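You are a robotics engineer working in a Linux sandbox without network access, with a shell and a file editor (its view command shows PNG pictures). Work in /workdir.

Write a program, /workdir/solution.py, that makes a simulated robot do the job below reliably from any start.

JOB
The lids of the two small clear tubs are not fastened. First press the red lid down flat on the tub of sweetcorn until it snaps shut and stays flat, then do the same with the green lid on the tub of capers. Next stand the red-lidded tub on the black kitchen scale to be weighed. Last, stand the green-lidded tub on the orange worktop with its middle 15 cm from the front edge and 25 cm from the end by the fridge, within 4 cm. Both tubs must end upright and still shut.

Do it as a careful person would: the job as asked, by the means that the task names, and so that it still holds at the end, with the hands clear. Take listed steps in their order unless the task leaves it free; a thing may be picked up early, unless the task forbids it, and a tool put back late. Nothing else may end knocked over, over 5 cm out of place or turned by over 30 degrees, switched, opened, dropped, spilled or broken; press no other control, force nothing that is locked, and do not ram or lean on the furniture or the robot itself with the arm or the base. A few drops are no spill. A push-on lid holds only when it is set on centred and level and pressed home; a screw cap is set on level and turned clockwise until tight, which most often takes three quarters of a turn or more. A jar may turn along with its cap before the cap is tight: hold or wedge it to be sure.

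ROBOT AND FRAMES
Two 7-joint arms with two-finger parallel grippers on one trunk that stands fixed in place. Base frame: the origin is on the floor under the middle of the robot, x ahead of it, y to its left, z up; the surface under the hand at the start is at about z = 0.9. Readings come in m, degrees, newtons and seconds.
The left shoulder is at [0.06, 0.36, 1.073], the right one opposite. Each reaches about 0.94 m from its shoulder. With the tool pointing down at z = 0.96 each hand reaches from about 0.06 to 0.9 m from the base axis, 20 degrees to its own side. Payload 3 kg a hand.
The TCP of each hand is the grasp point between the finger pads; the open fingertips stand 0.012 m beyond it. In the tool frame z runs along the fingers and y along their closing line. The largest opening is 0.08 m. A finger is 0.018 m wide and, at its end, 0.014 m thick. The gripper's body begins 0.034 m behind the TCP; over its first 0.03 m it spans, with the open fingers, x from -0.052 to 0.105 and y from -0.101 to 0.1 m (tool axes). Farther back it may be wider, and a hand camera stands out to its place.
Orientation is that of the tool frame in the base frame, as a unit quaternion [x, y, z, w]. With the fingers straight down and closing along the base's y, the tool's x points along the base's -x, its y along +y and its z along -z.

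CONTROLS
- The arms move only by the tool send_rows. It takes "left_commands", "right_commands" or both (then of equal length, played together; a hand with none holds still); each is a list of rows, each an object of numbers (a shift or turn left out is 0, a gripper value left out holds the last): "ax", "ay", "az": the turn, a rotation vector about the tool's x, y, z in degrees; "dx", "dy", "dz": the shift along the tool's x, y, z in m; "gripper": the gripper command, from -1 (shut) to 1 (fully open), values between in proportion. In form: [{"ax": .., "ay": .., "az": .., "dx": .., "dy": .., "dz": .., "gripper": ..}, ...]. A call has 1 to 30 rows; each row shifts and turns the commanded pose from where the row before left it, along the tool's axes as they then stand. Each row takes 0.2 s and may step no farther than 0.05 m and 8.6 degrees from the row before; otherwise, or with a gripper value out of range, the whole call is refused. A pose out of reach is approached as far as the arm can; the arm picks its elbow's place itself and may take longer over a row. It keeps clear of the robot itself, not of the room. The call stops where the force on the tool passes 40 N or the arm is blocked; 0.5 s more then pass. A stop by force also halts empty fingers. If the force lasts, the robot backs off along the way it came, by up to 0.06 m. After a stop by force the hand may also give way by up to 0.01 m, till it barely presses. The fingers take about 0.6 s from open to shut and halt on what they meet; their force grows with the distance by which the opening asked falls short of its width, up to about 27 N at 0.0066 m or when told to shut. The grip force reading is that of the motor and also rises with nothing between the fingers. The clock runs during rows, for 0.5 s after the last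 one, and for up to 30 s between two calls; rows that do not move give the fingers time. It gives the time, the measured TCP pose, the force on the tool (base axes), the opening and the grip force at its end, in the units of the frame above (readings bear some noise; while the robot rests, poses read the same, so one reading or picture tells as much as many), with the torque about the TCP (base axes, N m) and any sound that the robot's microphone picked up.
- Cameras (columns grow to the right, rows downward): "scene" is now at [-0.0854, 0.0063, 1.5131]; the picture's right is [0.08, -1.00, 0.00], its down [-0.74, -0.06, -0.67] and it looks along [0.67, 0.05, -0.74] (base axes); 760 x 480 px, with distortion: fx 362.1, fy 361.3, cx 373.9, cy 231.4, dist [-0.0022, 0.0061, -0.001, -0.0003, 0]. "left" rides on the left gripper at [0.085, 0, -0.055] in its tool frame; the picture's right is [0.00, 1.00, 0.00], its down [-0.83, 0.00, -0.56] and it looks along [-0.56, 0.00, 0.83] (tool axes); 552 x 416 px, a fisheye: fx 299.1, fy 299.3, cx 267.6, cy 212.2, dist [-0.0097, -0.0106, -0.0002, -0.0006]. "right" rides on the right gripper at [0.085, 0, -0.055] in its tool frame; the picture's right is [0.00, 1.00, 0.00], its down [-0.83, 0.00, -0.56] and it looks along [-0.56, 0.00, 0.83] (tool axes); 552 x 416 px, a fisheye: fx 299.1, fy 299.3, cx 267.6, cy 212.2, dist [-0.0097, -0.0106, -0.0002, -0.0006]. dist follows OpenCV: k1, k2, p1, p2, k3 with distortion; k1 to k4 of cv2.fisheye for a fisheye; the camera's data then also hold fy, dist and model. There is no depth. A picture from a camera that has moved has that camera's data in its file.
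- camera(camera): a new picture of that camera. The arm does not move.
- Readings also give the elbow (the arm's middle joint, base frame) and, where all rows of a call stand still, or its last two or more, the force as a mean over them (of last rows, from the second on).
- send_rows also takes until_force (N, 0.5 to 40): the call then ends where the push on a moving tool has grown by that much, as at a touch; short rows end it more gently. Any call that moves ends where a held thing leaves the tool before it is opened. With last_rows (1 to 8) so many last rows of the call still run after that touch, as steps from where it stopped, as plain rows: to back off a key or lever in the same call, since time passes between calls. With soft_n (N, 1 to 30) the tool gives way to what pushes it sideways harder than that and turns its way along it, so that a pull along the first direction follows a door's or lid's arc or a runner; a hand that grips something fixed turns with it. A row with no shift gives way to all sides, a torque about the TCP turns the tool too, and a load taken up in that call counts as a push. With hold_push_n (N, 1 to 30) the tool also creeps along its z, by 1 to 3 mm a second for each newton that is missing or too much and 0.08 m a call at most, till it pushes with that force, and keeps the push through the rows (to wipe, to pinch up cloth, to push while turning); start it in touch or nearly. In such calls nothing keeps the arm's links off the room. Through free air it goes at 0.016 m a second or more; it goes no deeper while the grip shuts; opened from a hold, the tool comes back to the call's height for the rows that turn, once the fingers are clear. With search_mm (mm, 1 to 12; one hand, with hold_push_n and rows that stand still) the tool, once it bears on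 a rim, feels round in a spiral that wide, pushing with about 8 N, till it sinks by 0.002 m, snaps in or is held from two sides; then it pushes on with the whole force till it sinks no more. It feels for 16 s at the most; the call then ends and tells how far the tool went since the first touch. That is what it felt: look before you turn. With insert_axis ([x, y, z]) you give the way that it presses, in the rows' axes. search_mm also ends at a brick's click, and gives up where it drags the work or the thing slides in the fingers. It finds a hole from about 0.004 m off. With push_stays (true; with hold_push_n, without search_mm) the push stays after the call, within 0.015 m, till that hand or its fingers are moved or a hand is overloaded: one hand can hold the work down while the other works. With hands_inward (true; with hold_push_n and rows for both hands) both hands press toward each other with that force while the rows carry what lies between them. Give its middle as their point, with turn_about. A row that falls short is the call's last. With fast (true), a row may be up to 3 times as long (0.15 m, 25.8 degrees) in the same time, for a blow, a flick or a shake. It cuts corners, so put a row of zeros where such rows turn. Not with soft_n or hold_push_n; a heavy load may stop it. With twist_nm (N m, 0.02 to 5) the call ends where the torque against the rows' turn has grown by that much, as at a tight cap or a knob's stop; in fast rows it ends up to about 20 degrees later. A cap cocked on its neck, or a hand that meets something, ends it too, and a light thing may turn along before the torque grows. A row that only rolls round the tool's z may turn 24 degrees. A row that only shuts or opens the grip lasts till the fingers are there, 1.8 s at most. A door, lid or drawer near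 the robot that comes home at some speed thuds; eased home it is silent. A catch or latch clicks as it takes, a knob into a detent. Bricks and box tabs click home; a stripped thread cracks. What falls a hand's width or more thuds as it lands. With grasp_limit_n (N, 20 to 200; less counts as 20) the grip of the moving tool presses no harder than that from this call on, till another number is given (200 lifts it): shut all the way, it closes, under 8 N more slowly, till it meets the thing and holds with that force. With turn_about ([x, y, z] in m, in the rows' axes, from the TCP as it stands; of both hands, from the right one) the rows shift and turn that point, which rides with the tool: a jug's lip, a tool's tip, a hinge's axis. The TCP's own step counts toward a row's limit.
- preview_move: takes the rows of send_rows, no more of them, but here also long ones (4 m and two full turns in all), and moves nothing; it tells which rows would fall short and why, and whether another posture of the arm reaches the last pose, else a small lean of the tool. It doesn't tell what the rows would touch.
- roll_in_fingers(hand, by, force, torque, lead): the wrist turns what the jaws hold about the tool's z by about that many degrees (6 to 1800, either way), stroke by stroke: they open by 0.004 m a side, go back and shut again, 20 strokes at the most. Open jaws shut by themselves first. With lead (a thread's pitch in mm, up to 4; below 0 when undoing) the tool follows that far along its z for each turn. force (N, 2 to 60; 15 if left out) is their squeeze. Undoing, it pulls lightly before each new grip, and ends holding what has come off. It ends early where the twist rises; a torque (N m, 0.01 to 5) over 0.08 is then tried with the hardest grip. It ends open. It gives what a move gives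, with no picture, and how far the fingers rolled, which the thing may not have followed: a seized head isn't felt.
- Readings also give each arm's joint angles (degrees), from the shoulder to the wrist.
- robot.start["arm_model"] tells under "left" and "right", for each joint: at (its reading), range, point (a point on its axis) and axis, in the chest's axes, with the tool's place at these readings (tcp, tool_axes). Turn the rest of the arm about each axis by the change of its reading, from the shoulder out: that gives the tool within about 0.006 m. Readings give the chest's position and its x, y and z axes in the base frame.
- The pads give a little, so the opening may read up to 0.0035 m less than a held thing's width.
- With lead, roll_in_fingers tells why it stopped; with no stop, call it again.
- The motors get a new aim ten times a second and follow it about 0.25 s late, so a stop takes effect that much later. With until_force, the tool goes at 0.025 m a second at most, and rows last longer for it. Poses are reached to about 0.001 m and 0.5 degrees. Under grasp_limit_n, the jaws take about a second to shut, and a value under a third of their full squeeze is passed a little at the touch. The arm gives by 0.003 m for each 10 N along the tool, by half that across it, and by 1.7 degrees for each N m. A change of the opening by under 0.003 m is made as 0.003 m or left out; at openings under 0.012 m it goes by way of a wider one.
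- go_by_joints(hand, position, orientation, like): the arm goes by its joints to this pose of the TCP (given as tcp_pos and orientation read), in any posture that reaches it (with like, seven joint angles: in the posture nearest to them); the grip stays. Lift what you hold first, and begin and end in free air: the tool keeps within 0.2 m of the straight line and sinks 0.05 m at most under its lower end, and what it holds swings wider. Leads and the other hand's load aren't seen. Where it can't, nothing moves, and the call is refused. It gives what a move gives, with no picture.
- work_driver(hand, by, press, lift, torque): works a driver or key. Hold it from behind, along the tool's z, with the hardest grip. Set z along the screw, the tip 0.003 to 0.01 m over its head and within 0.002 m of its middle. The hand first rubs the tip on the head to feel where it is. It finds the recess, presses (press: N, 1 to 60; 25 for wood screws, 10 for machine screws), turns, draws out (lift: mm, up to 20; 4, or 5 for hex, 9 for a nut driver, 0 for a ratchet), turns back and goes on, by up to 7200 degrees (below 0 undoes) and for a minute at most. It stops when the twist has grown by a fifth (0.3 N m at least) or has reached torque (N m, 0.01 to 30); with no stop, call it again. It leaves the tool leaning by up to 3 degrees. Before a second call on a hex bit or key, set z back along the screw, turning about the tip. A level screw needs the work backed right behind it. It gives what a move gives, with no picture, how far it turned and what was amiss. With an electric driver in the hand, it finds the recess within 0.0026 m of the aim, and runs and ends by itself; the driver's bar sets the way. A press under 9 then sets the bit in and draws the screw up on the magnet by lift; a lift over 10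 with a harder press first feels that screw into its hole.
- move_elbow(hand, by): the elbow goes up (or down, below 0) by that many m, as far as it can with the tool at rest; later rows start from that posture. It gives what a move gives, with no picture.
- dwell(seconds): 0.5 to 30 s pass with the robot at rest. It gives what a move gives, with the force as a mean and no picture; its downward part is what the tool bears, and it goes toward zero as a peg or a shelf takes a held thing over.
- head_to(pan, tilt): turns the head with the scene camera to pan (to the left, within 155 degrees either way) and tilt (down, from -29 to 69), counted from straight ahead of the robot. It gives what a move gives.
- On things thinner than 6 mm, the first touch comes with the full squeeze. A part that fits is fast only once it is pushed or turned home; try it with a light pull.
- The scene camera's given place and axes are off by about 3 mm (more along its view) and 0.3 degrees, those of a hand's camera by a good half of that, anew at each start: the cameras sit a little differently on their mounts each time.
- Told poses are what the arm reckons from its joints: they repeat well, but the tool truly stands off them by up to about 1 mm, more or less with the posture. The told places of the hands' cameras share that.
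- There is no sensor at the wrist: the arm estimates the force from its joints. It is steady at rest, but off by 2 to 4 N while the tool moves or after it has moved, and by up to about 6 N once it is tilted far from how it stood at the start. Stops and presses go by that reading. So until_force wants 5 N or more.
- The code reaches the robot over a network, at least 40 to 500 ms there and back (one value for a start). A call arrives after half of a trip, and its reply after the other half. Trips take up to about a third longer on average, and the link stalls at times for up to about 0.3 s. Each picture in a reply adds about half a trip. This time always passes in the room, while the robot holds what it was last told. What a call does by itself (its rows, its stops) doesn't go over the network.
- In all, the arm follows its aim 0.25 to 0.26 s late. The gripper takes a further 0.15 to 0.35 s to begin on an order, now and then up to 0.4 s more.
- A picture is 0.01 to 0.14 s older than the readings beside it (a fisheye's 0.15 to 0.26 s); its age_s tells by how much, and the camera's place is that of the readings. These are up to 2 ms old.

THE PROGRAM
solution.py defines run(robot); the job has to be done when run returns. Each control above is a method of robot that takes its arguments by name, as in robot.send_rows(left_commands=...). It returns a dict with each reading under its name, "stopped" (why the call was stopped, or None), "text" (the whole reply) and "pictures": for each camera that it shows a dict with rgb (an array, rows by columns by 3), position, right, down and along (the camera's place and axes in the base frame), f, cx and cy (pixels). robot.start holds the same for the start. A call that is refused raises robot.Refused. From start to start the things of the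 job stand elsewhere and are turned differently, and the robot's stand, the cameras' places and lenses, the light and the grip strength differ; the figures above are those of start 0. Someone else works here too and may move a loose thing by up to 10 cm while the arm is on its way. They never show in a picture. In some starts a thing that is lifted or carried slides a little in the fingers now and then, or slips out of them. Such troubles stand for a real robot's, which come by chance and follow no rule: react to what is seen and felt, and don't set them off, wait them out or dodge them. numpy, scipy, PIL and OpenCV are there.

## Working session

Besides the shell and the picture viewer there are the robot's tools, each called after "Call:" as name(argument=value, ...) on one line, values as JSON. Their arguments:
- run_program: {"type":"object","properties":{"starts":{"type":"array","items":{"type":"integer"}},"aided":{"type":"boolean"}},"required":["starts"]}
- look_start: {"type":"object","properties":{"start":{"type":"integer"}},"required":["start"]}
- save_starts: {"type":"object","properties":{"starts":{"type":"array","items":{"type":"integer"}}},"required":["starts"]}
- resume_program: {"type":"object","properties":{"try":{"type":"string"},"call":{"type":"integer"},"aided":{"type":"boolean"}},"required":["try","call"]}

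Start 0 reads:
time: 0.0
left_tcp_pos: [0.5787, 0.2743, 1.1715]
left_orientation: [0.0, 1.0, 0.0, 0.0]
left_force: [0.0, 0.0, 0.0]
left_ft_torque: [0.0, 0.0, 0.0]
left_finger_gap: 0.08
left_grip_force: 0.0
left_joint angles: [5.9, -6.7, 3.3, 111.4, 0.4, 75.3, 9.0]
left_elbow: [0.1049, 0.351, 1.3958]
right_tcp_pos: [0.53, -0.2053, 1.1542]
right_orientation: [0.001, 1.0, 0.001, 0.001]
right_force: [0.0, 0.0, 0.0]
right_ft_torque: [0.0, 0.0, 0.0]
right_finger_gap: 0.08
right_grip_force: 0.1
right_joint angles: [10.3, -12.0, 7.3, 119.6, 1.6, 72.2, 17.0]
right_elbow: [0.072, -0.347, 1.399]
chest position: [-0.0001, -0.0, 1.0729]
chest axes: [[1.0, -0.0002, 0.0], [0.0002, 1.0, 0.0], [0.0, 0.0, 1.0]]
head pan, tilt: [4.6, 47.9]
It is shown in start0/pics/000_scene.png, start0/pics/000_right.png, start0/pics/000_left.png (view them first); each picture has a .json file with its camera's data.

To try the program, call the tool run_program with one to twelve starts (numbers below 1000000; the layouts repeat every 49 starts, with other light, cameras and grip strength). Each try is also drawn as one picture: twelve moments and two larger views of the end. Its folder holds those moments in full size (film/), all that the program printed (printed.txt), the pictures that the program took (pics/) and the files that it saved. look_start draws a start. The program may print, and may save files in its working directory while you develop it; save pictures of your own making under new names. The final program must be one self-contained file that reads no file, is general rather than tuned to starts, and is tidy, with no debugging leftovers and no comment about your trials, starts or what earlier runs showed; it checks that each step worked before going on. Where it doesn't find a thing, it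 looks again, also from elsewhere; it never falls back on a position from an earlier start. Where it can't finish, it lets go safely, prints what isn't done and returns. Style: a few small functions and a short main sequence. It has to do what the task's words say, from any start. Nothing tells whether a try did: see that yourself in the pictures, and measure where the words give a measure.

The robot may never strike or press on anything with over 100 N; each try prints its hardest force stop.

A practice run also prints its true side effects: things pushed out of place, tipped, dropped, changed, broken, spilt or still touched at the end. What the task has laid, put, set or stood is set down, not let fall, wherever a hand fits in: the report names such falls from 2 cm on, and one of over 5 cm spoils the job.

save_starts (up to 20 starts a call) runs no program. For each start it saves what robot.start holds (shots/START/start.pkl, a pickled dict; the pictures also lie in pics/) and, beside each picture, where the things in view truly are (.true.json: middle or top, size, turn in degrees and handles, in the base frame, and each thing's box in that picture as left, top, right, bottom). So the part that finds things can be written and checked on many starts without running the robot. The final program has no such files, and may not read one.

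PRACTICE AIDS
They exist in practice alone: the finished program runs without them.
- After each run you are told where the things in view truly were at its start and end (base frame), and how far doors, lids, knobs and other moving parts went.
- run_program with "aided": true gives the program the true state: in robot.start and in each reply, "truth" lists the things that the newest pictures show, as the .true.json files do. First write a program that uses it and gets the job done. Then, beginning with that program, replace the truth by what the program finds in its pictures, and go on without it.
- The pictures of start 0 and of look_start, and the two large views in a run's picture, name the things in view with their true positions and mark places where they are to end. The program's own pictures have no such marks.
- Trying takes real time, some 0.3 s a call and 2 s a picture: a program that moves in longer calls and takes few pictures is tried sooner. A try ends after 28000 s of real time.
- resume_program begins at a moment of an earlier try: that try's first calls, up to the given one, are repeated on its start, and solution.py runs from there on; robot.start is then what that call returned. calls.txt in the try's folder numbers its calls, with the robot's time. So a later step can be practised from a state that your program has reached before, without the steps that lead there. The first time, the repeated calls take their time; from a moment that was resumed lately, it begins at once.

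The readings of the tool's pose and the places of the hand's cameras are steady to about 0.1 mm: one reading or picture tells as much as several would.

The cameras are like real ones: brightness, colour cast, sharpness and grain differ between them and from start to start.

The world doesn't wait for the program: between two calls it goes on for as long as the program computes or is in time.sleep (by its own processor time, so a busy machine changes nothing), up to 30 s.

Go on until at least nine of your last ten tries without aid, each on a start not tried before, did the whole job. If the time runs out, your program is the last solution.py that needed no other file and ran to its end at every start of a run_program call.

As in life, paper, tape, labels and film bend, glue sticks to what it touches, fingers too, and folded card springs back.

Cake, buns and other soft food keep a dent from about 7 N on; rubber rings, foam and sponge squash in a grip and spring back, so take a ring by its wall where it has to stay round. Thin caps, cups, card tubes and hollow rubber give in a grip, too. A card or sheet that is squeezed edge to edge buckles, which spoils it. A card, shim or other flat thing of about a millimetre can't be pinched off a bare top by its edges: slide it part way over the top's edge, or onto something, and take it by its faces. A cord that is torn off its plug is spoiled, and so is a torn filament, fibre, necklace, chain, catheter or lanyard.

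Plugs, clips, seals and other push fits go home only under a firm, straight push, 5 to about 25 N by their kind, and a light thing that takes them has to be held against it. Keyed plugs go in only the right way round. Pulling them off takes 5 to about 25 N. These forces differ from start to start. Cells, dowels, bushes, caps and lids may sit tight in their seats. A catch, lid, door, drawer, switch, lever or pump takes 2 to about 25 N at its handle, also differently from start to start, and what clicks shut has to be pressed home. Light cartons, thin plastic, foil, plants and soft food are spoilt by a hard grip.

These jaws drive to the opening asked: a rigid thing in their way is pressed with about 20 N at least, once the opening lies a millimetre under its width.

```bash
cd /workdir; ls -la . start0 start0/pics; cat start0/pics/*.json; nproc; python3 -c "import cv2,scipy,numpy,sys;print(cv2.__version__,scipy.__version__,numpy.__version__,sys.version)"; pip list 2>/dev/null
```

```text
.:
total 16
drwxr-xr-x  4 agent agent 4096 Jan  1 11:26 .
drwxr-xr-x 22 root  root  4096 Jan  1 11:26 ..
drwxr-xr-x  2 agent agent 4096 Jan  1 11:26 pics
drwxr-xr-x  3 agent agent 4096 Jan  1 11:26 start0

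start0:
total 12
drwxr-xr-x 3 agent agent 4096 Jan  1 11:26 .
drwxr-xr-x 4 agent agent 4096 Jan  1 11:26 ..
drwxr-xr-x 2 agent agent 4096 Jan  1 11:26 pics

start0/pics:
total 1200
drwxr-xr-x 2 agent agent   4096 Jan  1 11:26 .
drwxr-xr-x 3 agent agent   4096 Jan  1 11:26 ..
-rw-r--r-- 1 agent agent    276 Jan  1  1970 000_left.json
-rw-r--r-- 1 agent agent 361347 Jan  1  1970 000_left.png
-rw-r--r-- 1 agent agent    272 Jan  1  1970 000_right.json
-rw-r--r-- 1 agent agent 350622 Jan  1  1970 000_right.png
-rw-r--r-- 1 agent agent    277 Jan  1  1970 000_scene.json
-rw-r--r-- 1 agent agent 490327 Jan  1  1970 000_scene.png
{"position": [0.4949, 0.2747, 1.2272], "right": [-0.0004, 1.0, -0.0006], "down": [0.8273, 0.0007, 0.5618], "along": [0.5618, -0.0003, -0.8273], "f": 299.1, "cx": 267.6, "cy": 212.2, "fy": 299.3, "dist": [-0.0097, -0.0106, -0.0002, -0.0006], "model": "fisheye", "age_s": 0.172}{"position": [0.444, -0.2053, 1.2088], "right": [0.0007, 1.0, 0.0006], "down": [0.826, -0.0009, 0.5636], "along": [0.5635, 0.0002, -0.826], "f": 299.1, "cx": 267.6, "cy": 212.2, "fy": 299.3, "dist": [-0.0097, -0.0106, -0.0002, -0.0006], "model": "fisheye", "age_s": 0.248}{"position": [-0.0854, 0.0063, 1.5131], "right": [0.0792, -0.9969, 0.0], "down": [-0.7391, -0.0587, -0.671], "along": [0.6689, 0.0532, -0.7414], "f": 362.1, "cx": 373.9, "cy": 231.4, "fy": 361.3, "dist": [-0.0022, 0.0061, -0.001, -0.0003, 0], "model": "radial", "age_s": 0.119}2
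4.12.0 1.16.1 2.3.5 3.13.15 (main, Aug  5 2026, 12:25:43) [GCC 15.3.0]
```

View /workdir/start0/pics/000_scene.png

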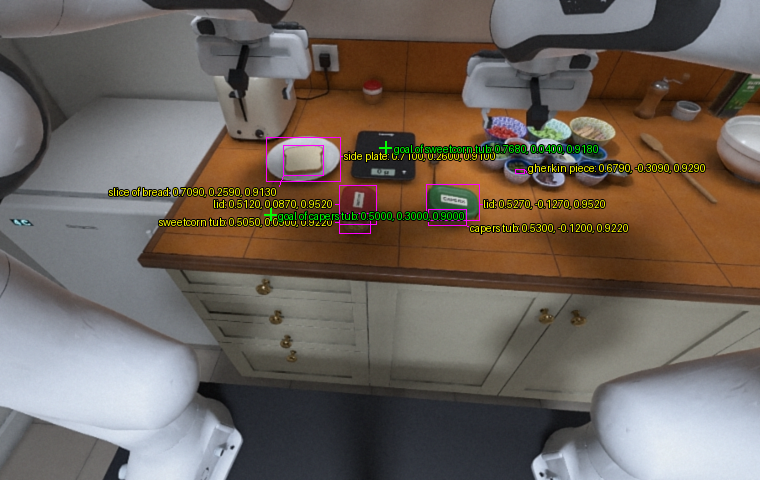

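View /workdir/start0/pics/000_right.png

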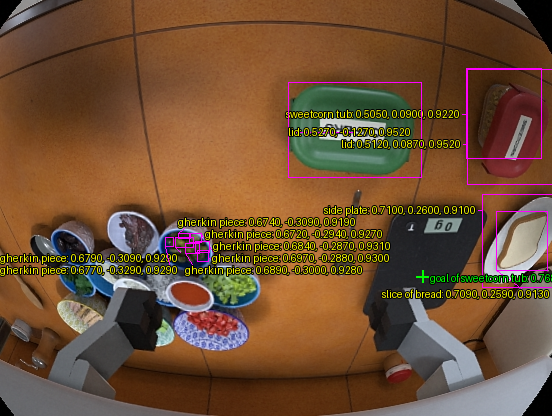

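View /workdir/start0/pics/000_left.png

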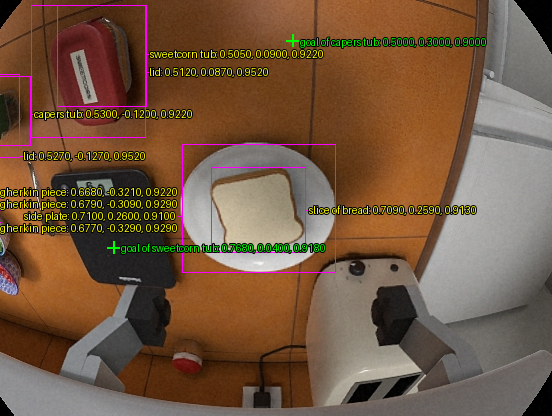

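Call:
save_starts(starts=[0,1,2,3,4,5,6,7,8,9,10,11,12,13,14,15,16,17,18,19])

```text
shots/0: start.pkl, pics/000_scene.true.json, pics/000_right.true.json, pics/000_left.true.json
shots/1: start.pkl, pics/000_scene.true.json, pics/000_right.true.json, pics/000_left.true.json
shots/2: start.pkl, pics/000_scene.true.json, pics/000_right.true.json, pics/000_left.true.json
shots/3: start.pkl, pics/000_scene.true.json, pics/000_right.true.json, pics/000_left.true.json
shots/4: start.pkl, pics/000_scene.true.json, pics/000_right.true.json, pics/000_left.true.json
shots/5: start.pkl, pics/000_scene.true.json, pics/000_right.true.json, pics/000_left.true.json
shots/6: start.pkl, pics/000_scene.true.json, pics/000_right.true.json, pics/000_left.true.json
shots/7: start.pkl, pics/000_scene.true.json, pics/000_right.true.json, pics/000_left.true.json
shots/8: start.pkl, pics/000_scene.true.json, pics/000_right.true.json, pics/000_left.true.json
shots/9: start.pkl, pics/000_scene.true.json, pics/000_right.true.json, pics/000_left.true.json
shots/10: start.pkl, pics/000_scene.true.json, pics/000_right.true.json, pics/000_left.true.json
shots/11: start.pkl, pics/000_scene.true.json, pics/000_right.true.json, pics/000_left.true.json
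shots/12: start.pkl, pics/000_scene.true.json, pics/000_right.true.json, pics/000_left.true.json
shots/13: start.pkl, pics/000_scene.true.json, pics/000_right.true.json, pics/000_left.true.json
shots/14: start.pkl, pics/000_scene.true.json, pics/000_right.true.json, pics/000_left.true.json
shots/15: start.pkl, pics/000_scene.true.json, pics/000_right.true.json, pics/000_left.true.json
shots/16: start.pkl, pics/000_scene.true.json, pics/000_right.true.json, pics/000_left.true.json
shots/17: start.pkl, pics/000_scene.true.json, pics/000_right.true.json, pics/000_left.true.json
shots/18: start.pkl, pics/000_scene.true.json, pics/000_right.true.json, pics/000_left.true.json
shots/19: start.pkl, pics/000_scene.true.json, pics/000_right.true.json, pics/000_left.true.json
```

```bash
cd /workdir; ls -R shots | head -40; cat shots/0/pics/*scene*.true.json
```

```text
shots:
0
1
10
11
12
13
14
15
16
17
18
19
2
3
4
5
6
7
8
9

shots/0:
pics
start.pkl

shots/0/pics:
000_left.json
000_left.png
000_left.true.json
000_right.json
000_right.png
000_right.true.json
000_scene.json
000_scene.png
000_scene.true.json

shots/1:
pics
start.pkl
{"time_s": 0.0, "things": [{"name": "sweetcorn tub", "centre": [0.505, 0.09, 0.922], "size": [0.107, 0.072, 0.045], "yaw": 1.0, "tilt": 0, "foot_top_z": [0.9, 0.945], "box": [339, 213, 370, 233]}, {"name": "capers tub", "centre": [0.53, -0.12, 0.922], "size": [0.107, 0.072, 0.045], "yaw": -90.0, "tilt": 0, "foot_top_z": [0.9, 0.945], "box": [428, 209, 466, 225]}, {"name": "kitchen scale pan", "top": [0.768, 0.04, 0.918], "size": [0.146, 0.14], "yaw": -90.0}, {"name": "left end of the worktop", "top": [0.76, 0.22, 0.9], "size": [0.6, 0.74], "yaw": -90.0}, {"name": "lid", "centre": [0.527, -0.127, 0.952], "size": [0.115, 0.08, 0.017], "yaw": -89.0, "tilt":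 12, "foot_top_z": [0.929, 0.975], "box": [426, 184, 479, 220]}, {"name": "gherkin piece", "centre": [0.672, -0.294, 0.927], "size": [0.016, 0.014, 0.013], "yaw": 126.0, "tilt": 42, "foot_top_z": [0.916, 0.938]}, {"name": "gherkin piece", "centre": [0.684, -0.287, 0.931], "size": [0.02, 0.01, 0.009], "yaw": 54.0, "tilt": 14, "foot_top_z": [0.924, 0.938]}, {"name": "gherkin piece", "centre": [0.679, -0.309, 0.929], "size": [0.024, 0.012, 0.011], "yaw": -108.0, "tilt": 29, "foot_top_z": [0.919, 0.94], "box": [515, 169, 524, 173]}, {"name": "slice of bread", "centre": [0.709, 0.259, 0.913], "corners": [[0.764, 0.22, 0.916], [0.747, 0.316, 0.913], [0.648, 0.291, 0.917], [0.669, 0.204, 0.909]], "top_z": 0.919, "box": [283, 145, 323, 175]}, {"name": "gherkin piece", "centre": [0.697, -0.288, 0.93], "size": [0.016, 0.014, 0.013], "yaw": 23.0, "tilt": 40, "foot_top_z": [0.92, 0.941]}, {"name": "gherkin piece", "centre": [0.689, -0.3, 0.928], "size": [0.023, 0.011, 0.01], "yaw": -69.0, "tilt": 18, "foot_top_z": [0.92, 0.937]}, {"name": "gherkin piece", "centre": [0.668, -0.321, 0.922], "size": [0.015, 0.012, 0.011], "yaw": -56.0, "tilt": 50, "foot_top_z": [0.911, 0.933]}, {"name": "lid", "centre": [0.512, 0.087, 0.952], "size": [0.115, 0.08, 0.017], "yaw": 2.0, "tilt": 12, "foot_top_z": [0.929, 0.975], "box": [339, 185, 376, 224]}, {"name": "gherkin piece", "centre": [0.674, -0.309, 0.919], "size": [0.015, 0.012, 0.011], "yaw": -96.0, "tilt": 53, "foot_top_z": [0.908, 0.93]}, {"name": "side plate", "centre": [0.71, 0.26, 0.91], "size": [0.2, 0.197, 0.02], "yaw": -90.0, "tilt": 0, "foot_top_z": [0.9, 0.92], "box": [266, 137, 340, 181]}, {"name": "gherkin piece", "centre": [0.677, -0.329, 0.929], "size": [0.012, 0.011, 0.01], "yaw": -19.0, "tilt": 56, "foot_top_z": [0.919, 0.938]}]}
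```

Call:
save_starts(starts=[20,21,22,23,24,25,26,27,28,29])

```text
shots/20: start.pkl, pics/000_scene.true.json, pics/000_right.true.json, pics/000_left.true.json
shots/21: start.pkl, pics/000_scene.true.json, pics/000_right.true.json, pics/000_left.true.json
shots/22: start.pkl, pics/000_scene.true.json, pics/000_right.true.json, pics/000_left.true.json
shots/23: start.pkl, pics/000_scene.true.json, pics/000_right.true.json, pics/000_left.true.json
shots/24: start.pkl, pics/000_scene.true.json, pics/000_right.true.json, pics/000_left.true.json
shots/25: start.pkl, pics/000_scene.true.json, pics/000_right.true.json, pics/000_left.true.json
shots/26: start.pkl, pics/000_scene.true.json, pics/000_right.true.json, pics/000_left.true.json
shots/27: start.pkl, pics/000_scene.true.json, pics/000_right.true.json, pics/000_left.true.json
shots/28: start.pkl, pics/000_scene.true.json, pics/000_right.true.json, pics/000_left.true.json
shots/29: start.pkl, pics/000_scene.true.json, pics/000_right.true.json, pics/000_left.true.json
```

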